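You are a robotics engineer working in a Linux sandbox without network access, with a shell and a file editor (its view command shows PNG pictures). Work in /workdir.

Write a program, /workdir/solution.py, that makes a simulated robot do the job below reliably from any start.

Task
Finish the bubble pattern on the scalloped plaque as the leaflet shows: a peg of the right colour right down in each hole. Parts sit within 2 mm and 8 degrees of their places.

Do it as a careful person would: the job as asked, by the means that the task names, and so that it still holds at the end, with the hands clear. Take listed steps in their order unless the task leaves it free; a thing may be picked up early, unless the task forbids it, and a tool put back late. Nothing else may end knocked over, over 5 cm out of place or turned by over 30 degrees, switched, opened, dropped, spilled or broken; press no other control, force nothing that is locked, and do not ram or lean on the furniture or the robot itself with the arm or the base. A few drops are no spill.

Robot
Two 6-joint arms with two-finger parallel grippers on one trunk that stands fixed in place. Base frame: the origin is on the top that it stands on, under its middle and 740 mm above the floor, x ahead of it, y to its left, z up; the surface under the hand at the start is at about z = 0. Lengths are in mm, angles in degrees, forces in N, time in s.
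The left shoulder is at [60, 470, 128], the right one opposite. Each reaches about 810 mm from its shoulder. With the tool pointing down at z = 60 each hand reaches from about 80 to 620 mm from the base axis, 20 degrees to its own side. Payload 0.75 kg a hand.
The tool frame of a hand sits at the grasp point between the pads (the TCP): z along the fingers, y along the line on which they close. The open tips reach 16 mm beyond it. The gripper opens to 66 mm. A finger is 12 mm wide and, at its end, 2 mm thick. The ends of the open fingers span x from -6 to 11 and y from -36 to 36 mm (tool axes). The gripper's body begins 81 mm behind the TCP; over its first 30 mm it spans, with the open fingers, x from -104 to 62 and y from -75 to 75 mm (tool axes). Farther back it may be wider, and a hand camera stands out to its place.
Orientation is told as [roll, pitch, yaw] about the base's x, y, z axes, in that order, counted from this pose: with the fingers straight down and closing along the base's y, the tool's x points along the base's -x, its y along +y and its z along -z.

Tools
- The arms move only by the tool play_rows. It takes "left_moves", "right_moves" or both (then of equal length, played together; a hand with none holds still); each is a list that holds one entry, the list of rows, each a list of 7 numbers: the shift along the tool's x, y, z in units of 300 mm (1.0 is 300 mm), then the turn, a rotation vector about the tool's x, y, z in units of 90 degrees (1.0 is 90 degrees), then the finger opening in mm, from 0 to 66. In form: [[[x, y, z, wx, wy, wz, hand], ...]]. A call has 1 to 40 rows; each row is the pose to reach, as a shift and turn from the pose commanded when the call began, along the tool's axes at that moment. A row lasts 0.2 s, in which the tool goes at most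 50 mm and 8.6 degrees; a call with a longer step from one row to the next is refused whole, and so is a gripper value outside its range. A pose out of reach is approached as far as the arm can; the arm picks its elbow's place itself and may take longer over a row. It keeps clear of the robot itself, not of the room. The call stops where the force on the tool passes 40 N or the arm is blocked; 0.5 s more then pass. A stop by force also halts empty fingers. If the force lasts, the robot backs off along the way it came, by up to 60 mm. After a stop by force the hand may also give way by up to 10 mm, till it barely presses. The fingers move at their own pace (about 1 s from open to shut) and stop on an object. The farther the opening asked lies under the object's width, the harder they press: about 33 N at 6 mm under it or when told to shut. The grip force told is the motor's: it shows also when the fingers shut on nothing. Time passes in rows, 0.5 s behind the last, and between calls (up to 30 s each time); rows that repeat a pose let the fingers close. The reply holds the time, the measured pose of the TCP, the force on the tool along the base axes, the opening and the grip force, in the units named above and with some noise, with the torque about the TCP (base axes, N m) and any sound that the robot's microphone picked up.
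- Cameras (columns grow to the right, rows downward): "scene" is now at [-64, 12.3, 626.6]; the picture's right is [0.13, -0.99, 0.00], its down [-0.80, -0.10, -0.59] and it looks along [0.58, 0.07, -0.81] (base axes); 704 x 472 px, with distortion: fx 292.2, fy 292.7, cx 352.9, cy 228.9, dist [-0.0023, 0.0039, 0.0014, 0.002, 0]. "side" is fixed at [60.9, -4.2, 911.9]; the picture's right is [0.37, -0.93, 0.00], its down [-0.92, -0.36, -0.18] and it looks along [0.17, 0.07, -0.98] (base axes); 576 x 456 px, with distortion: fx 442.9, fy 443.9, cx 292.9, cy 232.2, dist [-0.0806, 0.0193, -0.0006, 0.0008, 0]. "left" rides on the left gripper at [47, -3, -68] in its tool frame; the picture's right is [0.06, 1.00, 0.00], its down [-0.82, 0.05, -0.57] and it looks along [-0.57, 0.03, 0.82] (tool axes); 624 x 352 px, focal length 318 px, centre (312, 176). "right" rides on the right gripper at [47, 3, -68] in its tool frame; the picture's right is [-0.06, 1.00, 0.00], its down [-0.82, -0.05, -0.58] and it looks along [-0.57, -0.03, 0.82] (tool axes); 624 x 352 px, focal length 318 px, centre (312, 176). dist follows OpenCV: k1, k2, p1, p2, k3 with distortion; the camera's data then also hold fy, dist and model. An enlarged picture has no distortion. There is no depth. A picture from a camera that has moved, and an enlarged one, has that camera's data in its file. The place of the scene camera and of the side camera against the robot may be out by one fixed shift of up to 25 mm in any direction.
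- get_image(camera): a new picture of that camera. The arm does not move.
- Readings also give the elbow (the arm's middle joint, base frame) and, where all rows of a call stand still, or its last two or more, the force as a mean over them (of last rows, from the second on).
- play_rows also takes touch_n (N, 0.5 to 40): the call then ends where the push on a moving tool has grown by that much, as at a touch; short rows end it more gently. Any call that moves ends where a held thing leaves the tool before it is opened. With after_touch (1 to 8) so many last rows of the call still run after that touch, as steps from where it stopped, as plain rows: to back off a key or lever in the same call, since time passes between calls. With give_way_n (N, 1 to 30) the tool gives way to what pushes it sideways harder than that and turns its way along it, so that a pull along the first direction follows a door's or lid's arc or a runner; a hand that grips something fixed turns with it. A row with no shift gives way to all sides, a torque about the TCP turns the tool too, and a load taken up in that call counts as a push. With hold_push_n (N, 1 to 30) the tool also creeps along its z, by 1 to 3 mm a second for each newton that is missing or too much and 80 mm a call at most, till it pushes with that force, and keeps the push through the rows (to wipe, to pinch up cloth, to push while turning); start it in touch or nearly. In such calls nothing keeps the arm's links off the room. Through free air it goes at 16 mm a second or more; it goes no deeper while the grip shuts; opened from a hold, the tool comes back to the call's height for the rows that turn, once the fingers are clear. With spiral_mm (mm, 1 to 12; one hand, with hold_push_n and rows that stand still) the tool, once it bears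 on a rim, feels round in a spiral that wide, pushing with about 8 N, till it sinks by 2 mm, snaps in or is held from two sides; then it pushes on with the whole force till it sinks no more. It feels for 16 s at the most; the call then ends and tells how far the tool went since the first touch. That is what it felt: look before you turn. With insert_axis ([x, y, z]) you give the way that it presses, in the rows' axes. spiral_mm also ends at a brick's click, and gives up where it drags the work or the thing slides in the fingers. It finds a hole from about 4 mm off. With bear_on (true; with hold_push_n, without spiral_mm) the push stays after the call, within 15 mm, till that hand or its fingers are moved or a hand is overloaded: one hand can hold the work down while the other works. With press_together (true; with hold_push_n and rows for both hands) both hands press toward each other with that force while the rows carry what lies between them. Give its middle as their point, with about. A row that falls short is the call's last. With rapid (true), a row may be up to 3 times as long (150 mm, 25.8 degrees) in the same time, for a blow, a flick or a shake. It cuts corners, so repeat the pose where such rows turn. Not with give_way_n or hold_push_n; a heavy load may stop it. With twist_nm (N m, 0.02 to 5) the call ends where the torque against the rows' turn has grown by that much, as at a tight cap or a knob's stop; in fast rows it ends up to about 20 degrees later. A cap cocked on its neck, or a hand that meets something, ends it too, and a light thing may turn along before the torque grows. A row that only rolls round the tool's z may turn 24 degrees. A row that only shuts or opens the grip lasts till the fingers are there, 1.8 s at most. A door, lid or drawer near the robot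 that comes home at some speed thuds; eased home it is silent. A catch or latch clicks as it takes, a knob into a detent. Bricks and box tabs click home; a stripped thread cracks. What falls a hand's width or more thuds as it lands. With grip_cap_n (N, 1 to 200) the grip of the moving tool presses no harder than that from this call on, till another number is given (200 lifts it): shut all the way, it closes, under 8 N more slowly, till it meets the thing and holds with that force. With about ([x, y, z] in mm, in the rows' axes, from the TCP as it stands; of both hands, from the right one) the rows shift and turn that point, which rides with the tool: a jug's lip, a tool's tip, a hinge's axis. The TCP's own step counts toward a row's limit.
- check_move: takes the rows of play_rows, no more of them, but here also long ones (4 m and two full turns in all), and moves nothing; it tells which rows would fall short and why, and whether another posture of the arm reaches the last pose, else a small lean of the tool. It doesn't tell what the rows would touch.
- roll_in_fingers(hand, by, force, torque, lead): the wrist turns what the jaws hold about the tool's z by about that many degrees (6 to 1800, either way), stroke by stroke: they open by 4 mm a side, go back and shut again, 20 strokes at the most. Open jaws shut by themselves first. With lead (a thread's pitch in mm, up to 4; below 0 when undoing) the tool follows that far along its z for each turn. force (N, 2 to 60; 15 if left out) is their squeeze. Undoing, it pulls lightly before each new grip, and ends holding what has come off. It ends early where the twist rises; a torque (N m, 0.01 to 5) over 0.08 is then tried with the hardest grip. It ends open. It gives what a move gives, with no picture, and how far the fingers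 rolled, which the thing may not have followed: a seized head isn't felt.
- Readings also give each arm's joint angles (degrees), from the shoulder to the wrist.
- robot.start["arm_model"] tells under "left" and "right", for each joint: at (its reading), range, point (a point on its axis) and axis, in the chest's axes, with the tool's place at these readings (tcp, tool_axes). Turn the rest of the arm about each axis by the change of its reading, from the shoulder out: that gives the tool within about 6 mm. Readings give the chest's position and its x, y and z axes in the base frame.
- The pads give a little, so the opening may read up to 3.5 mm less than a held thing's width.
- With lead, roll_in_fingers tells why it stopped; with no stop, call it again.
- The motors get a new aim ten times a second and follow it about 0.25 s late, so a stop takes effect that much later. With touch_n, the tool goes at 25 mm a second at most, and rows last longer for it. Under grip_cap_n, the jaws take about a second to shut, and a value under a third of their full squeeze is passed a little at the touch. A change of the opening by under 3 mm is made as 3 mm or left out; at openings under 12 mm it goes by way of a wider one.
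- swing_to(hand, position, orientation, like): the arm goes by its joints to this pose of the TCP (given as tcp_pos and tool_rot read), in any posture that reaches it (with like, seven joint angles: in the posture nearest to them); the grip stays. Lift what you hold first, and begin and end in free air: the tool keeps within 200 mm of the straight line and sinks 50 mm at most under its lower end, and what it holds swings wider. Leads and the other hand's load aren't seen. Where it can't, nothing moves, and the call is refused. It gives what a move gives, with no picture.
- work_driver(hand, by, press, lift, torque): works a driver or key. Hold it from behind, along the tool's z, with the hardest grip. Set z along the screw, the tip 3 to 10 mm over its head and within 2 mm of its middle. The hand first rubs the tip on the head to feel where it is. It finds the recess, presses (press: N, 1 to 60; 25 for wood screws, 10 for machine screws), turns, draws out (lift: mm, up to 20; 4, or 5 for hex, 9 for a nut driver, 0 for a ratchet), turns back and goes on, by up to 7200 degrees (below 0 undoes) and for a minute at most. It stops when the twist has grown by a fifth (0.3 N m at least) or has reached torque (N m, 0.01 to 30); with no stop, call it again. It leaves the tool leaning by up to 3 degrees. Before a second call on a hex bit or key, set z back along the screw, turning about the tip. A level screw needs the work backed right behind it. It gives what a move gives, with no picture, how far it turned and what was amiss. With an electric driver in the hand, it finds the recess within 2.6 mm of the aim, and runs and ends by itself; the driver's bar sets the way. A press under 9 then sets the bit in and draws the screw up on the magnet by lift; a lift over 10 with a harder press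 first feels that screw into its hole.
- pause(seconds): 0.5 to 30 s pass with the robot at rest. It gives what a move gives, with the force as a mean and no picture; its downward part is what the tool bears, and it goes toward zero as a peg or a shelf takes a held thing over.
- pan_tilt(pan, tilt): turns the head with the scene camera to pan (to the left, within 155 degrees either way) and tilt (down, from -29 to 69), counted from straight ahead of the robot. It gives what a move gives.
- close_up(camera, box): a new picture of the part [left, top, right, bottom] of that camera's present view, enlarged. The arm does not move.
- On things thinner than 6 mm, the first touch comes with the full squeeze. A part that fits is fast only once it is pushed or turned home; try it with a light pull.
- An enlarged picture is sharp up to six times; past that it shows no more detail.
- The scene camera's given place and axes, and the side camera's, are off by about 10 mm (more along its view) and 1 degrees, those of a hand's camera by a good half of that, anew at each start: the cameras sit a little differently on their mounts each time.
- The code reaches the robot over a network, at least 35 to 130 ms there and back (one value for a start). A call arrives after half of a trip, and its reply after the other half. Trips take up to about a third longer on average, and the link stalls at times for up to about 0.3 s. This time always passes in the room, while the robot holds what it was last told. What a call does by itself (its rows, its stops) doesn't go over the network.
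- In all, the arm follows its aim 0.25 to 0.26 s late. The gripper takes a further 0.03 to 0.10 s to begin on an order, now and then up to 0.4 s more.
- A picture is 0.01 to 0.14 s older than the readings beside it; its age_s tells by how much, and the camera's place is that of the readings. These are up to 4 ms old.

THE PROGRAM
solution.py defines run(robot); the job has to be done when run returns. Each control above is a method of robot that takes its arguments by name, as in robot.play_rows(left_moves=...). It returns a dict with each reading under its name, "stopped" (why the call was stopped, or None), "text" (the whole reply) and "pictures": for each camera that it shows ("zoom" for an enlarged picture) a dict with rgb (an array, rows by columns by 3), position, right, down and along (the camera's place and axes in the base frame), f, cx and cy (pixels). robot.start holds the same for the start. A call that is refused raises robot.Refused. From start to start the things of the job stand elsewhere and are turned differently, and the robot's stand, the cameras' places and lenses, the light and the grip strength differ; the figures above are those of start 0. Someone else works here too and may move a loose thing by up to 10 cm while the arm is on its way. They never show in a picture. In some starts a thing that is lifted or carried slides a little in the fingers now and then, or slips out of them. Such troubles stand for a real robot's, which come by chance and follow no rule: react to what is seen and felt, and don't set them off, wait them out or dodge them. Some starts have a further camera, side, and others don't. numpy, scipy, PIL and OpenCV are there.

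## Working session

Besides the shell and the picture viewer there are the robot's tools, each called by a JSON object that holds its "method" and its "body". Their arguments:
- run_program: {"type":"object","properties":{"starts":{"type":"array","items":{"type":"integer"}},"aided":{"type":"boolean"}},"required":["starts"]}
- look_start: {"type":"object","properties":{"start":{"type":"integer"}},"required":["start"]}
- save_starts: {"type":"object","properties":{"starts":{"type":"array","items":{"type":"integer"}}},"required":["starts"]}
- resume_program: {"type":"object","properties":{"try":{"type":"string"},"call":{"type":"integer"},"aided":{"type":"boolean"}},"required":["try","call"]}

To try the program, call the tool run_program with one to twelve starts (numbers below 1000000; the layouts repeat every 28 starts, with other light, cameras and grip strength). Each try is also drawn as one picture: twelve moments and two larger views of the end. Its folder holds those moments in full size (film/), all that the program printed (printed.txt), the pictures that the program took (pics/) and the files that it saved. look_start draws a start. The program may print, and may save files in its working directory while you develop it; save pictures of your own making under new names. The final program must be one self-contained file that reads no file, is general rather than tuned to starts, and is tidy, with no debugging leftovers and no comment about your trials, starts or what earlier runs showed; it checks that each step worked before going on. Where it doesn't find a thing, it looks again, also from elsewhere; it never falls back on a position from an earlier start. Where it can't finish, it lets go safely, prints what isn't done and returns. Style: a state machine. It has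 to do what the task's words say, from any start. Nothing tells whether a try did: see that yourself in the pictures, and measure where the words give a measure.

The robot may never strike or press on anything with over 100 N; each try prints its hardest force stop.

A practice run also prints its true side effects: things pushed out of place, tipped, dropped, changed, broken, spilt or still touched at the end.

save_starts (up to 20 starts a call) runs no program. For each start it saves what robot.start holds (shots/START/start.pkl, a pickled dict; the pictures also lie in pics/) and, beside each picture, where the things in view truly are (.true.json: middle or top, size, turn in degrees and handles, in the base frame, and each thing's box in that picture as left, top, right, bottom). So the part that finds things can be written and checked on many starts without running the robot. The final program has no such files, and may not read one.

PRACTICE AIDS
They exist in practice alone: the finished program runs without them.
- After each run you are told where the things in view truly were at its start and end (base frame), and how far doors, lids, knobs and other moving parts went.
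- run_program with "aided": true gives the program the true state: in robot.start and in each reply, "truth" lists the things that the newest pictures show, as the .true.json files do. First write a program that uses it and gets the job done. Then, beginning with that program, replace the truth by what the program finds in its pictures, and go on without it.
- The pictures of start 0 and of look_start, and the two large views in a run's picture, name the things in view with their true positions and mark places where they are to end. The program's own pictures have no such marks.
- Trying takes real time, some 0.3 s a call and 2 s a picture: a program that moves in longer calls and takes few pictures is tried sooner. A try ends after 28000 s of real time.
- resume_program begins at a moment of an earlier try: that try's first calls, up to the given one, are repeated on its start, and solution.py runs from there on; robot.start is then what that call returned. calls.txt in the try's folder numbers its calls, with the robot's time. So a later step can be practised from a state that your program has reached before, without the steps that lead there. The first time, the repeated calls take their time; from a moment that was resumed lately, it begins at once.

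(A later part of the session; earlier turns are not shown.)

View /workdir/dev/a.png

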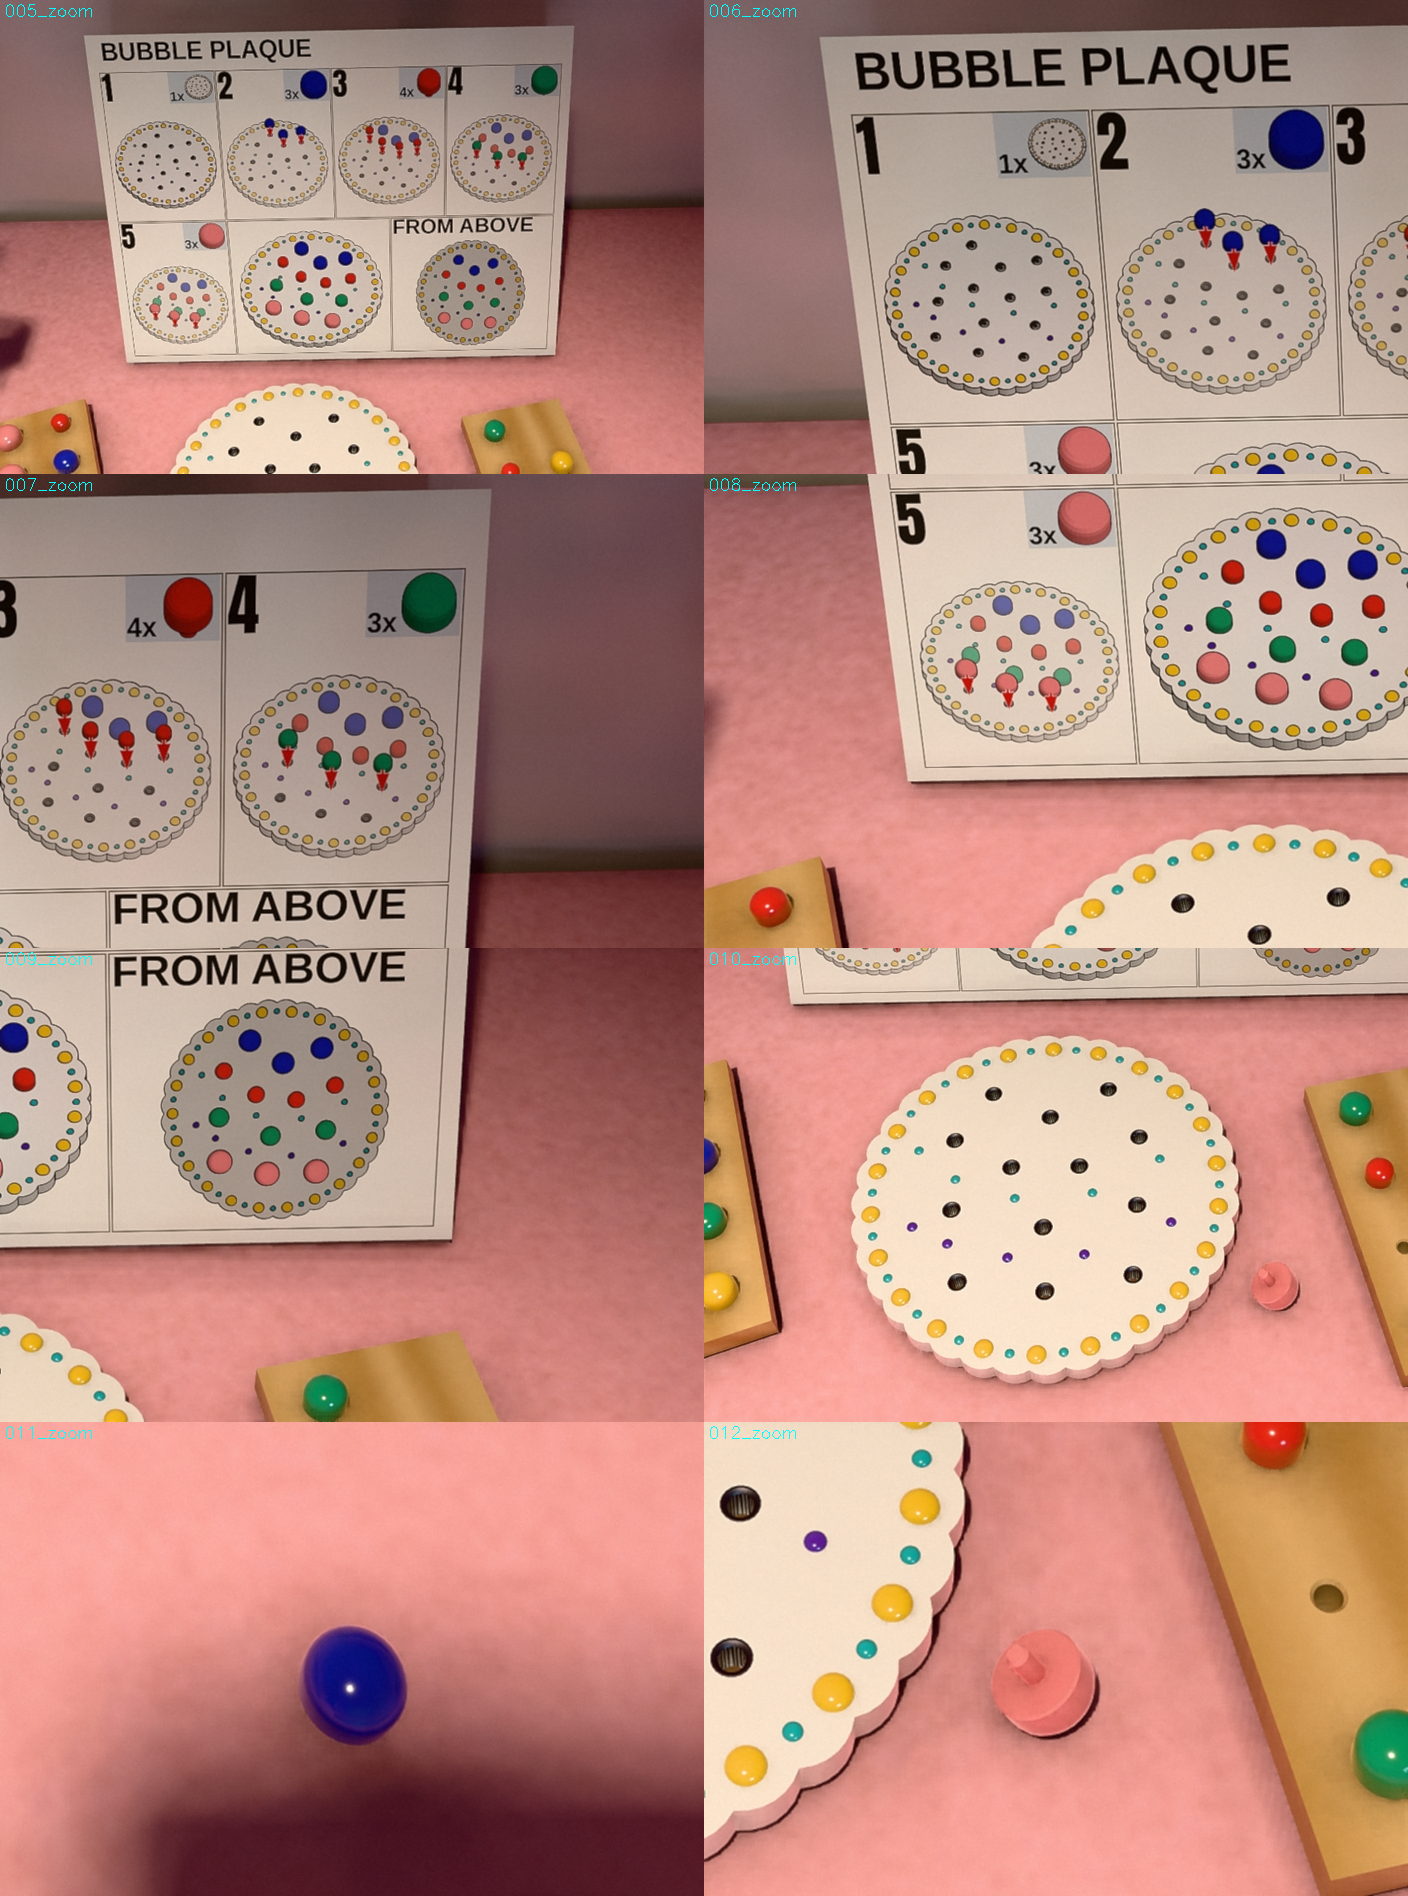

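```bash
cd /workdir; cat > dev/lib0.py <<'E'
import numpy as np, pickle
from scipy.spatial.transform import Rotation as Rot
R0=np.diag([-1.,1,-1])
def rpy2R(r): return Rot.from_euler('xyz',r,degrees=True).as_matrix()@R0
def R2rpy(R): return Rot.from_matrix(R@R0).as_euler('xyz',degrees=True)
LOG=[]
class Arm:
    def __init__(s,robot,name):
        s.r=robot; s.n=name; s.g=66; s.last=robot.start
        s.p=np.array(s.last[name+'_tcp_pos']); s.R=rpy2R(s.last[name+'_tool_rot'])
    def log(s,tag,r):
        s.last=r
        d={k:v for k,v in r.items() if k!='pictures'}; d['tag']=tag; d['hand']=s.n; d['cmd_p']=s.p.copy(); d['cmd_R']=s.R.copy(); d['pics']={k:dict(v) for k,v in r['pictures'].items()}
        LOG.append(d); return r
    def swing(s,p,rpy,tag='swing'):
        r=s.r.swing_to(hand=s.n,position=[float(v) for v in p],orientation=[float(v) for v in rpy]); s.p=np.array(p,float); s.R=rpy2R(rpy); return s.log(tag,r)
    def rows(s,poses,tag='rows',**kw):
        rows=[]
        for p,R,g in poses:
            rows.append([float(v) for v in np.r_[s.R.T@(p-s.p)/300, Rot.from_matrix(s.R.T@R).as_rotvec(degrees=True)/90,g]])
        r=s.r.play_rows(**{s.n+'_moves':[rows]},**kw); s.p=np.array(p,float); s.R=R; s.g=g
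        return s.log(tag,r)
    def path(s,p,R=None,g=None,step=35,p0=None,Rs=None):
        R=s.R if R is None else R; g=s.g if g is None else g; p=np.array(p,float)
        p0=s.p if p0 is None else p0; Rs=s.R if Rs is None else Rs
        w=Rot.from_matrix(Rs.T@R).as_rotvec()
        n=max(1,int(np.ceil(np.linalg.norm(p-p0)/step)),int(np.ceil(np.degrees(np.linalg.norm(w))/8)))
        return [(p0+(p-p0)*k/n,Rs@Rot.from_rotvec(w*k/n).as_matrix(),g) for k in range(1,n+1)]
    def go(s,p,R=None,g=None,step=35,hold=0,tag='go',**kw):
        P=s.path(p,R,g,step); return s.rows(P+[P[-1]]*hold,tag,**kw)
    def pos(s): return np.array(s.last[s.n+'_tcp_pos'])
    def rot(s): return np.array(s.last[s.n+'_tool_rot'])
    def q(s): return np.array(s.last[s.n+'_joint angles'])
    def f(s): return np.array(s.last[s.n+'_wrist_force'])
    def pic(s,tag='pic'): return s.log(tag,s.r.get_image(camera=s.n))
    def show(s,t=''): print(t,'t',s.last['t'],'cmd',s.p.round(1),'err',(s.pos()-s.p).round(1),'rot',s.rot(),'q',s.q(),'F',s.f(),'w',s.last[s.n+'_gripper_width'],s.last[s.n+'_grasp_force'],s.last['stopped'])
def save(robot):
    pickle.dump({'start':robot.start,'log':LOG},open('log.pkl','wb'))
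E
cat dev/lib0.py > solution.py; cat >> solution.py <<'E'
import time
def run(robot):
    L=Arm(robot,'left'); Rr=Arm(robot,'right')
    c=np.array([t['centre'] for t in robot.start['truth'] if 'scallop' in t['name']][0])
    Rr.swing([330,-400,230],[0,0,0])
    L.swing([c[0],c[1],120],[0,0,0]); L.show()
    t0=time.time()
    r=L.go(L.p+[0,0,-50]); L.show(); print(r['text'],r['pictures'].keys(),time.time()-t0)
    r=L.pic(); print(r.keys(),time.time()-t0)
    L.log('pause',robot.pause(seconds=2)); L.show('pause')
    for ax in range(3):
        e=np.eye(3)[ax]
        for sg in [1]*6+[-1]*12+[1]*6:
            L.go(L.p+sg*e); L.show(f'ax{ax}')
    print(time.time()-t0)
    save(robot)
E
```

```text
(no output)
```

{"method": "run_program", "body": {"starts": [0], "aided": true}}

```text
start 0: the program ran to its end; ended at 62 s after 77 calls; force stops 0; side effects: none; picture: runs/005_start0/film.png
truly, at the start (base frame, mm): scalloped plaque middle [313.0, 67.0, 9.0], turned -82.0 degrees; blue bubble peg middle [236.0, 277.0, 20.0], turned -70.0 degrees; blue bubble peg middle [97.0, -141.0, 12.0], turned -123.0 degrees; blue bubble peg middle [334.0, 264.0, 20.0], turned -70.0 degrees; red bubble peg middle [277.0, 292.0, 19.0], turned -70.0 degrees; red bubble peg middle [314.0, -119.0, 19.0], turned -78.0 degrees; red bubble peg middle [375.0, 278.0, 19.0], turned -70.0 degrees; red bubble peg middle [280.0, -173.0, 19.0], turned -78.0 degrees; green bubble peg middle [292.0, 249.0, 20.0], turned -70.0 degrees; green bubble peg middle [228.0, -137.0, 20.0], turned -78.0 degrees; green bubble peg middle [357.0, -110.0, 20.0], turned -78.0 degrees; pink bubble peg middle [360.0, 322.0, 21.0], turned -70.0 degrees; pink bubble peg middle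 [253.0, -57.0, 13.0], turned -62.0 degrees; pink bubble peg middle [318.0, 307.0, 21.0], turned -70.0 degrees; yellow bubble peg middle [323.0, -164.0, 20.0], turned -78.0 degrees; drop holder middle [297.0, -146.0, 9.0], turned -78.0 degrees
truly, at the end (base frame, mm): scalloped plaque middle [313.0, 67.0, 9.0], turned -82.0 degrees; blue bubble peg middle [236.0, 277.0, 20.0], turned -70.0 degrees; blue bubble peg middle [97.0, -141.0, 12.0], turned -123.0 degrees; blue bubble peg middle [334.0, 264.0, 20.0], turned -70.0 degrees; red bubble peg middle [277.0, 292.0, 19.0], turned -70.0 degrees; red bubble peg middle [314.0, -119.0, 19.0], turned -78.0 degrees; red bubble peg middle [375.0, 278.0, 19.0], turned -70.0 degrees; red bubble peg middle [280.0, -173.0, 19.0], turned -78.0 degrees; green bubble peg middle [292.0, 249.0, 20.0], turned -70.0 degrees; green bubble peg middle [228.0, -137.0, 20.0], turned -78.0 degrees; green bubble peg middle [357.0, -110.0, 20.0], turned -78.0 degrees; pink bubble peg middle [360.0, 322.0, 21.0], turned -70.0 degrees; pink bubble peg middle [253.0, -57.0, 13.0], turned -62.0 degrees; pink bubble peg middle [318.0, 307.0, 21.0], turned -70.0 degrees; yellow bubble peg middle [251.0, 234.0, 20.0], turned -70.0 degrees; drop holder middle [305.0, 278.0, 9.0], turned -70.0 degrees
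 cmd [313.  67.  74.] err [ -3.2   3.5 -15. ] rot [1.8 1.1 0.1] q [57.9 28.9  0.  81.3  0.1 71.9 58. ] F [ 1.1 -1.8 -2.1] w 66.1 0.2 None
ax2 t 50.5 cmd [313.  67.  73.] err [ -3.    3.1 -13.9] rot [1.7 1.  0.1] q [57.9 28.9  0.  81.3  0.1 71.8 58. ] F [ 0.8 -2.  -1.4] w 66.1 0.1 None
ax2 t 51.2 cmd [313.  67.  72.] err [ -2.4   2.7 -12.8] rot [1.5 0.9 0.1] q [57.9 28.8  0.  81.3  0.  71.6 58. ] F [ 1.7 -4.2  0. ] w 66.1 0.0 None
ax2 t 52.0 cmd [313.  67.  71.] err [ -2.   2. -12.] rot [1.3 0.8 0.1] q [57.9 28.8  0.  81.3  0.  71.4 58. ] F [ 4.8 -7.2 -0.1] w 66.1 0.1 None
ax2 t 52.7 cmd [313.  67.  70.] err [ -1.8   1.7 -11.2] rot [1.2 0.7 0.1] q [57.9 28.8  0.  81.4  0.  71.2 58. ] F [ 3.7 -8.1  1.3] w 66.1 0.2 None
ax2 t 53.5 cmd [313.  67.  69.] err [ -1.4   1.2 -10.3] rot [1.  0.7 0.1] q [57.9 28.8  0.  81.4  0.  71.  58. ] F [ 3.6 -6.6  0.8] w 66.1 0.1 None
ax2 t 54.2 cmd [313.  67.  68.] err [-1.4  1.3 -9.4] rot [1.1 0.7 0.1] q [57.9 28.8  0.  81.4  0.  71.  58. ] F [ 4.  -7.   0.4] w 66.1 0.1 None
ax2 t 55.0 cmd [313.  67.  67.] err [-1.7  1.6 -9.5] rot [1.  0.7 0.1] q [57.9 28.8  0.  81.7  0.  70.8 58. ] F [ 4.3 -6.3  0.6] w 66.1 0.1 None
ax2 t 55.8 cmd [313.  67.  66.] err [-1.6  1.4 -8.6] rot [1.  0.6 0.1] q [57.9 28.8  0.  81.7  0.  70.7 58. ] F [ 2.5 -4.5  1. ] w 66.1 0.0 None
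ax2 t 56.5 cmd [313.  67.  65.] err [-1.4  1.2 -7.7] rot [0.9 0.6 0.1] q [57.9 28.8  0.  81.7  0.  70.6 58. ] F [ 2.6 -3.5  2.2] w 66.1 0.1 None
ax2 t 57.3 cmd [313.  67.  64.] err [-1.2  1.  -6.7] rot [0.8 0.5 0.1] q [57.9 28.8  0.  81.7  0.  70.4 58. ] F [ 0.7 -3.1  1.7] w 66.1 0.0 None
ax2 t 58.1 cmd [313.  67.  65.] err [-1.2  1.1 -7.8] rot [0.8 0.5 0.1] q [57.9 28.8  0.  81.7  0.  70.4 58. ] F [-0.4  0.1  0.9] w 66.1 0.1 None
ax2 t 58.8 cmd [313.  67.  66.] err [-1.4  1.5 -8.8] rot [0.9 0.6 0.1] q [57.9 28.8  0.  81.7  0.  70.6 58. ] F [ 0.1 -0.2  1.8] w 66.1 0.1 None
ax2 t 59.7 cmd [313.  67.  67.] err [ -1.5   1.9 -10.2] rot [1.  0.6 0.1] q [57.9 28.8  0.  81.8  0.  70.6 58. ] F [ 0.6 -1.5  0.6] w 66.1 0.1 None
ax2 t 60.4 cmd [313.  67.  68.] err [ -1.7   2.3 -11.2] rot [1.1 0.7 0.1] q [57.9 28.8  0.  81.8  0.  70.7 58. ] F [ 1.6 -2.3 -0.7] w 66.1 0.2 None
ax2 t 61.2 cmd [313.  67.  69.] err [ -1.7   2.3 -12.2] rot [1.1 0.7 0.1] q [57.9 28.8  0.  81.8  0.  70.8 58. ] F [ 1.  -3.6  0.2] w 66.1 0.1 None
ax2 t 62.0 cmd [313.  67.  70.] err [ -2.3   3.2 -12.9] rot [1.4 0.9 0.1] q [57.9 28.8  0.  81.8  0.  71.  58. ] F [ 0.3 -0.9 -0.8] w 66.1 0.0 None
22.37008833885193
```

```bash
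cd /workdir; d=$(ls -d runs/*/ | tail -1); ls $d $d/pics | head -30; cat $d/printed.txt
```

```text
runs/005_start0/:
calls.txt
film
film.png
log.pkl
pics
printed.txt
solution.py

runs/005_start0//pics:
000_left.json
000_left.png
000_right.json
000_right.png
000_scene.json
000_scene.png
000_side.json
000_side.png
004_left.json
004_left.png
 t 3.5 cmd [313.  67. 120.] err [-2.1  5.6 -8.7] rot [1.3 0.9 0. ] q [57.7 25.3  0.  76.7  0.1 79.5 57.6] F [-5.6 10.8 -1.6] w 66.1 0.1 None
 t 4.4 cmd [313.  67.  70.] err [ 1.4  0.6 -3.2] rot [0.4 0.3 0.1] q [57.7 28.2  0.  80.8  0.1 71.5 57.7] F [ 2.1 -1.3  3.1] w 66.1 0.2 None
t: 4.4
left_tcp_pos: [314.4, 67.6, 66.8]
left_tool_rot: [0.4, 0.3, 0.1]
left_wrist_force: [2.1, -1.3, 3.1]
left_torque: [0.03, 0.06, -0.09]
left_gripper_width: 66.1
left_grasp_force: 0.2
left_joint angles: [57.7, 28.2, 0.0, 80.8, 0.1, 71.5, 57.7]
left_elbow: [164.0, 306.3, 364.0]
right_tcp_pos: [330.5, -399.1, 224.6]
right_tool_rot: [-0.4, 1.0, -0.1]
right_wrist_force: [6.9, 2.4, 2.2]
right_torque: [-0.12, 0.07, -0.07]
right_gripper_width: 66.1
right_grasp_force: 0.1
right_joint angles: [14.8, -14.4, 0.0, 106.1, -0.1, 89.3, 14.8]
right_elbow: [44.0, -474.0, 433.0]
left joints allow a turn about the tool's z of: [230.0, -110.0]
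chest position: [-0.0, -0.0, 128.2]
chest axes: [[1.0, 0.0, 0.0], [0.0, 1.0, 0.0], [0.0, 0.0, 1.0]]
head pan, tilt: [7.3, 53.9] dict_keys([]) 0.2975504398345947
dict_keys(['stopped', 'text', 'taken', 'truth', 'pictures']) 0.8097927570343018
pause t 7.0 cmd [313.  67.  70.] err [ 1.1  0.9 -4.3] rot [0.4 0.3 0.1] q [57.7 28.2  0.  80.9  0.1 71.4 57.7] F [ 0.7 -0.7  3.5] w 66.1 0.1 None
ax0 t 7.8 cmd [314.  67.  70.] err [ 0.1  0.8 -4.8] rot [0.5 0.4 0.1] q [57.7 28.3  0.  81.   0.1 71.4 57.7] F [0.1 0.8 2.9] w 66.1 0.1 None
ax0 t 8.6 cmd [315.  67.  70.] err [-1.   0.9 -5.1] rot [0.6 0.4 0.1] q [57.7 28.3  0.  81.   0.1 71.4 57.7] F [-1.5  2.7  2.4] w 66.1 0.0 None
ax0 t 9.3 cmd [316.  67.  70.] err [-2.1  1.2 -6. ] rot [0.6 0.5 0.1] q [57.7 28.4  0.  81.   0.1 71.4 57.7] F [-2.5  2.5  1.4] w 66.1 0.0 None
ax0 t 10.1 cmd [317.  67.  70.] err [-3.1  1.3 -6.3] rot [0.7 0.5 0.1] q [57.7 28.5  0.  81.   0.1 71.4 57.7] F [-3.2  3.9  0.9] w 66.1 0.1 None
ax0 t 10.8 cmd [318.  67.  70.] err [-3.9  1.3 -7. ] rot [0.8 0.5 0.1] q [57.7 28.6  0.  81.   0.1 71.4 57.7] F [-3.1  5.4  1. ] w 66.1 0.0 None
ax0 t 11.6 cmd [319.  67.  70.] err [-4.7  2.1 -7.4] rot [0.9 0.6 0.1] q [57.6 28.6  0.  81.   0.1 71.5 57.6] F [-3.8  6.6  0.8] w 66.1 0.0 None
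ax0 t 12.4 cmd [318.  67.  70.] err [-3.6  2.1 -7.7] rot [0.9 0.6 0.1] q [57.6 28.6  0.  81.   0.1 71.5 57.6] F [-5.9  6.8  0.7] w 66.1 0.1 None
ax0 t 13.1 cmd [317.  67.  70.] err [-2.6  2.1 -7.7] rot [0.9 0.6 0.1] q [57.6 28.7  0.  81.   0.1 71.5 57.6] F [-3.7  5.   0.4] w 66.1 0.0 None
ax0 t 13.9 cmd [316.  67.  70.] err [-1.6  2.1 -7.8] rot [0.9 0.6 0.1] q [57.6 28.7  0.  80.9  0.1 71.5 57.6] F [-1.2  1.9  1.4] w 66.1 0.0 None
ax0 t 14.7 cmd [315.  67.  70.] err [-0.6  2.1 -7.8] rot [0.9 0.6 0.1] q [57.6 28.7  0.  80.9  0.1 71.5 57.6] F [-0.5 -0.1  1.6] w 66.1 0.0 None
ax0 t 15.4 cmd [314.  67.  70.] err [ 0.6  1.9 -8.2] rot [0.9 0.6 0.1] q [57.6 28.7  0.  81.   0.1 71.4 57.6] F [ 4.1 -5.1  1.7] w 66.1 0.2 None
ax0 t 16.2 cmd [313.  67.  70.] err [ 1.   2.2 -8.9] rot [1.  0.7 0.1] q [57.6 28.7  0.  81.1  0.1 71.4 57.6] F [ 4.4 -5.   1.2] w 66.1 0.2 None
ax0 t 16.9 cmd [312.  67.  70.] err [ 1.4  2.7 -9.5] rot [1.  0.7 0.2] q [57.6 28.7  0.  81.3  0.1 71.3 57.7] F [ 4.8 -6.   0.5] w 66.1 0.0 None
ax0 t 17.7 cmd [311.  67.  70.] err [ 1.8  2.5 -9.9] rot [1.1 0.7 0.2] q [57.7 28.7  0.  81.4  0.1 71.2 57.8] F [ 4.9 -6.4  0.7] w 66.1 0.0 None
ax0 t 18.5 cmd [310.  67.  70.] err [  2.    2.6 -10.7] rot [1.1 0.7 0.1] q [57.8 28.7  0.  81.6  0.1 71.1 57.9] F [ 4.3 -6.9  1.5] w 66.1 0.1 None
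ax0 t 19.2 cmd [309.  67.  70.] err [  1.9   3.4 -12.3] rot [1.3 0.8 0.2] q [57.8 28.7  0.  81.9  0.1 71.  57.9] F [ 5.5 -8.7 -0.6] w 66.1 0.1 None
ax0 t 20.0 cmd [308.  67.  70.] err [  1.7   3.6 -13.4] rot [1.3 0.9 0.1] q [58.  28.7  0.  82.1  0.1 70.8 58. ] F [ 5.9 -8.4  0.4] w 66.1 0.0 None
ax0 t 20.8 cmd [307.  67.  70.] err [  1.2   3.1 -13.6] rot [1.4 0.9 0.1] q [58.1 28.7  0.  82.2  0.1 70.8 58.2] F [  7.1 -10.3  -0.9] w 66.1 0.1 None
ax0 t 21.5 cmd [308.  67.  70.] err [  0.1   3.2 -13.5] rot [1.4 0.9 0.1] q [58.1 28.6  0.  82.2  0.1 70.8 58.2] F [ 5.9 -7.6 -0.9] w 66.1 0.1 None
ax0 t 22.3 cmd [309.  67.  70.] err [ -1.1   3.5 -13.5] rot [1.5 0.9 0.1] q [58.1 28.6  0.  82.2  0.1 70.9 58.2] F [ 2.4 -1.8 -2.4] w 66.1 0.1 None
ax0 t 23.0 cmd [310.  67.  70.] err [ -2.1   3.5 -13.4] rot [1.5 0.9 0.1] q [58.1 28.6  0.  82.2  0.1 70.9 58.2] F [ 0.4 -1.5 -2.7] w 66.1 0.1 None
ax0 t 23.8 cmd [311.  67.  70.] err [ -3.1   3.7 -13.4] rot [1.5 1.  0.1] q [58.1 28.6  0.  82.2  0.1 71.  58.2] F [-0.9  0.6 -2.3] w 66.1 0.1 None
ax0 t 24.6 cmd [312.  67.  70.] err [ -4.    3.7 -13.3] rot [1.5 1.  0.1] q [58.1 28.6  0.  82.2  0.1 71.  58.2] F [-3.5  5.6 -1.5] w 66.1 0.0 None
ax0 t 25.3 cmd [313.  67.  70.] err [ -4.9   3.6 -12.9] rot [1.5 1.  0.1] q [58.1 28.6  0.  82.2  0.1 71.1 58.2] F [-5.9  6.8 -1.7] w 66.1 0.0 None
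ax1 t 26.1 cmd [313.  68.  70.] err [ -4.7   2.7 -12.7] rot [1.5 1.  0.1] q [58.1 28.6  0.  82.1  0.1 71.1 58.1] F [-2.4  2.1 -1.2] w 66.1 0.1 None
ax1 t 26.9 cmd [313.  69.  70.] err [ -4.5   1.8 -12.6] rot [1.5 1.  0. ] q [58.1 28.6  0.  82.1  0.1 71.1 58. ] F [ 1.  -2.1 -0.2] w 66.1 0.1 None
ax1 t 27.6 cmd [313.  70.  70.] err [ -4.2   0.4 -12.6] rot [1.4 0.9 0. ] q [58.1 28.6  0.  82.1  0.1 71.  58. ] F [ 3.3 -7.1  0.1] w 66.1 0.1 None
ax1 t 28.4 cmd [313.  71.  70.] err [ -3.9  -1.  -13. ] rot [1.3 0.8 0. ] q [58.1 28.6  0.  82.2  0.1 70.8 58. ] F [ 5.  -8.7  0.6] w 66.1 0.0 None
ax1 t 29.1 cmd [313.  72.  70.] err [ -4.1  -0.3 -14.5] rot [1.4 0.9 0. ] q [58.  28.6  0.  82.5  0.1 70.6 57.9] F [  5. -10.  -1.] w 66.1 0.0 None
ax1 t 29.9 cmd [313.  73.  70.] err [ -4.   -0.6 -14.8] rot [1.5 0.9 0. ] q [57.9 28.5  0.  82.6  0.1 70.6 57.9] F [ 5.9 -9.4 -1.1] w 66.1 0.0 None
ax1 t 30.7 cmd [313.  72.  70.] err [ -4.    0.5 -14.8] rot [1.5 0.9 0. ] q [57.9 28.5  0.  82.7  0.1 70.6 57.9] F [ 6.1 -8.7 -1.5] w 66.1 0.0 None
ax1 t 31.4 cmd [313.  71.  70.] err [ -4.    1.8 -14.8] rot [1.5 1.  0. ] q [57.9 28.5  0.  82.7  0.1 70.7 57.9] F [ 2.5 -5.8 -1.4] w 66.1 0.1 None
ax1 t 32.2 cmd [313.  70.  70.] err [ -4.    3.  -14.7] rot [1.6 1.  0. ] q [57.9 28.5  0.  82.7  0.1 70.7 57.9] F [ 0.5 -2.6 -2.9] w 66.1 0.1 None
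ax1 t 33.0 cmd [313.  69.  70.] err [ -4.1   4.1 -14.5] rot [1.6 1.  0. ] q [57.9 28.5  0.  82.7  0.1 70.8 57.9] F [-1.9  3.  -1.6] w 66.1 0.0 None
ax1 t 33.7 cmd [313.  68.  70.] err [ -3.7   4.9 -13.8] rot [1.6 1.  0.1] q [57.9 28.5  0.  82.5  0.1 70.9 57.9] F [-3.9  6.2 -2.6] w 66.1 0.1 None
ax1 t 34.5 cmd [313.  67.  70.] err [ -2.8   4.4 -12.1] rot [1.4 0.9 0. ] q [57.9 28.5  0.  82.1  0.1 71.  57.8] F [-4.8  7.7 -2.2] w 66.1 0.0 None
ax1 t 35.2 cmd [313.  66.  70.] err [ -2.8   5.4 -12. ] rot [1.4 0.9 0. ] q [57.9 28.5  0.  82.1  0.1 71.1 57.8] F [-4.4  7.4 -1.8] w 66.1 0.0 None
ax1 t 36.0 cmd [313.  65.  70.] err [-2.2  5.2 -9.7] rot [1.2 0.8 0. ] q [57.9 28.5  0.  81.7  0.1 71.3 57.8] F [-5.4  9.  -0.8] w 66.1 0.0 None
ax1 t 36.8 cmd [313.  64.  70.] err [-2.2  6.1 -9.6] rot [1.2 0.8 0. ] q [57.9 28.5  0.  81.6  0.1 71.4 57.8] F [-5.   9.3 -2.3] w 66.1 0.1 None
ax1 t 37.5 cmd [313.  63.  70.] err [-1.7  6.4 -9.5] rot [1.2 0.7 0.1] q [57.9 28.6  0.  81.4  0.1 71.4 57.9] F [-5.8  9.4 -1.3] w 66.1 0.1 None
ax1 t 38.3 cmd [313.  62.  70.] err [-0.9  5.9 -9.1] rot [1.1 0.7 0.1] q [57.9 28.9  0.  80.9  0.1 71.6 57.9] F [-5.6  9.9 -0.3] w 66.1 0.1 None
ax1 t 39.0 cmd [313.  61.  70.] err [-1.   6.4 -8.9] rot [1.1 0.7 0.1] q [57.9 28.9  0.  80.7  0.1 71.7 58. ] F [-5.8 10.2  0.1] w 66.1 0.1 None
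ax1 t 39.8 cmd [313.  62.  70.] err [-1.   5.3 -8.8] rot [1.1 0.7 0.1] q [57.9 29.   0.  80.7  0.1 71.7 58. ] F [-4.3  7.7 -0.7] w 66.1 0.1 None
ax1 t 40.6 cmd [313.  63.  70.] err [-1.   4.2 -8.8] rot [1.1 0.7 0.1] q [57.9 29.   0.  80.6  0.1 71.7 58. ] F [-1.8  3.2 -0.6] w 66.1 0.1 None
ax1 t 41.3 cmd [313.  64.  70.] err [-0.6  2.8 -8.9] rot [1.  0.6 0.1] q [58.  29.   0.  80.6  0.1 71.6 58. ] F [ 1.8 -3.2  0.9] w 66.1 0.1 None
ax1 t 42.1 cmd [313.  65.  70.] err [-0.5  1.6 -9. ] rot [1.  0.6 0.1] q [58.  29.   0.  80.7  0.1 71.5 58. ] F [ 3.7 -4.8  1.6] w 66.1 0.1 None
ax1 t 42.9 cmd [313.  66.  70.] err [-1.   1.2 -9.9] rot [1.  0.7 0.1] q [58.  29.   0.  80.9  0.1 71.4 58. ] F [ 4.6 -6.7  1.4] w 66.1 0.1 None
ax1 t 43.6 cmd [313.  67.  70.] err [ -1.9   1.6 -12. ] rot [1.3 0.8 0.1] q [58.  29.   0.  81.3  0.1 71.3 58. ] F [ 5.1 -9.   0.7] w 66.1 0.2 None
ax2 t 44.4 cmd [313.  67.  71.] err [ -1.9   1.7 -13. ] rot [1.3 0.8 0.1] q [58.  28.9  0.  81.3  0.1 71.2 58. ] F [ 4.1 -6.3 -0.6] w 66.1 0.1 None
ax2 t 45.1 cmd [313.  67.  72.] err [ -2.2   2.1 -14. ] rot [1.4 0.9 0.1] q [58.  28.9  0.  81.4  0.1 71.4 58. ] F [ 2.6 -6.  -1.4] w 66.1 0.1 None
ax2 t 45.9 cmd [313.  67.  73.] err [ -2.7   2.9 -14.7] rot [1.7 1.  0.1] q [57.9 28.9  0.  81.4  0.1 71.7 58. ] F [-0.7  0.3 -2.7] w 66.1 0.2 None
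ax2 t 46.7 cmd [313.  67.  74.] err [ -2.7   2.9 -15.6] rot [1.7 1.1 0.1] q [57.9 28.9  0.  81.4  0.1 71.7 58. ] F [ 1.2 -3.2 -1.6] w 66.1 0.1 None
ax2 t 47.4 cmd [313.  67.  75.] err [ -2.8   3.1 -16.4] rot [1.7 1.1 0.1] q [57.9 28.9  0.  81.3  0.1 71.8 58. ] F [ 1.9 -4.4 -2.2] w 66.1 0.0 None
ax2 t 48.2 cmd [313.  67.  76.] err [ -3.4   4.4 -17.3] rot [2.  1.3 0.1] q [57.9 28.9  0.  81.3  0.1 72.2 58. ] F [-0.2  0.2 -3.4] w 66.1 0.0 None
ax2 t 48.9 cmd [313.  67.  75.] err [ -3.4   3.6 -16.1] rot [1.8 1.2 0.1] q [58.  28.9  0.  81.3  0.1 72.  58. ] F [ 2.7 -4.6 -1.6] w 66.1 0.0 None
ax2 t 49.7 cmd [313.  67.  74.] err [ -3.2   3.5 -15. ] rot [1.8 1.1 0.1] q [57.9 28.9  0.  81.3  0.1 71.9 58. ] F [ 1.1 -1.8 -2.1] w 66.1 0.2 None
ax2 t 50.5 cmd [313.  67.  73.] err [ -3.    3.1 -13.9] rot [1.7 1.  0.1] q [57.9 28.9  0.  81.3  0.1 71.8 58. ] F [ 0.8 -2.  -1.4] w 66.1 0.1 None
ax2 t 51.2 cmd [313.  67.  72.] err [ -2.4   2.7 -12.8] rot [1.5 0.9 0.1] q [57.9 28.8  0.  81.3  0.  71.6 58. ] F [ 1.7 -4.2  0. ] w 66.1 0.0 None
ax2 t 52.0 cmd [313.  67.  71.] err [ -2.   2. -12.] rot [1.3 0.8 0.1] q [57.9 28.8  0.  81.3  0.  71.4 58. ] F [ 4.8 -7.2 -0.1] w 66.1 0.1 None
ax2 t 52.7 cmd [313.  67.  70.] err [ -1.8   1.7 -11.2] rot [1.2 0.7 0.1] q [57.9 28.8  0.  81.4  0.  71.2 58. ] F [ 3.7 -8.1  1.3] w 66.1 0.2 None
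ax2 t 53.5 cmd [313.  67.  69.] err [ -1.4   1.2 -10.3] rot [1.  0.7 0.1] q [57.9 28.8  0.  81.4  0.  71.  58. ] F [ 3.6 -6.6  0.8] w 66.1 0.1 None
ax2 t 54.2 cmd [313.  67.  68.] err [-1.4  1.3 -9.4] rot [1.1 0.7 0.1] q [57.9 28.8  0.  81.4  0.  71.  58. ] F [ 4.  -7.   0.4] w 66.1 0.1 None
ax2 t 55.0 cmd [313.  67.  67.] err [-1.7  1.6 -9.5] rot [1.  0.7 0.1] q [57.9 28.8  0.  81.7  0.  70.8 58. ] F [ 4.3 -6.3  0.6] w 66.1 0.1 None
ax2 t 55.8 cmd [313.  67.  66.] err [-1.6  1.4 -8.6] rot [1.  0.6 0.1] q [57.9 28.8  0.  81.7  0.  70.7 58. ] F [ 2.5 -4.5  1. ] w 66.1 0.0 None
ax2 t 56.5 cmd [313.  67.  65.] err [-1.4  1.2 -7.7] rot [0.9 0.6 0.1] q [57.9 28.8  0.  81.7  0.  70.6 58. ] F [ 2.6 -3.5  2.2] w 66.1 0.1 None
ax2 t 57.3 cmd [313.  67.  64.] err [-1.2  1.  -6.7] rot [0.8 0.5 0.1] q [57.9 28.8  0.  81.7  0.  70.4 58. ] F [ 0.7 -3.1  1.7] w 66.1 0.0 None
ax2 t 58.1 cmd [313.  67.  65.] err [-1.2  1.1 -7.8] rot [0.8 0.5 0.1] q [57.9 28.8  0.  81.7  0.  70.4 58. ] F [-0.4  0.1  0.9] w 66.1 0.1 None
ax2 t 58.8 cmd [313.  67.  66.] err [-1.4  1.5 -8.8] rot [0.9 0.6 0.1] q [57.9 28.8  0.  81.7  0.  70.6 58. ] F [ 0.1 -0.2  1.8] w 66.1 0.1 None
ax2 t 59.7 cmd [313.  67.  67.] err [ -1.5   1.9 -10.2] rot [1.  0.6 0.1] q [57.9 28.8  0.  81.8  0.  70.6 58. ] F [ 0.6 -1.5  0.6] w 66.1 0.1 None
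ax2 t 60.4 cmd [313.  67.  68.] err [ -1.7   2.3 -11.2] rot [1.1 0.7 0.1] q [57.9 28.8  0.  81.8  0.  70.7 58. ] F [ 1.6 -2.3 -0.7] w 66.1 0.2 None
ax2 t 61.2 cmd [313.  67.  69.] err [ -1.7   2.3 -12.2] rot [1.1 0.7 0.1] q [57.9 28.8  0.  81.8  0.  70.8 58. ] F [ 1.  -3.6  0.2] w 66.1 0.1 None
ax2 t 62.0 cmd [313.  67.  70.] err [ -2.3   3.2 -12.9] rot [1.4 0.9 0.1] q [57.9 28.8  0.  81.8  0.  71.  58. ] F [ 0.3 -0.9 -0.8] w 66.1 0.0 None
22.37008833885193
```

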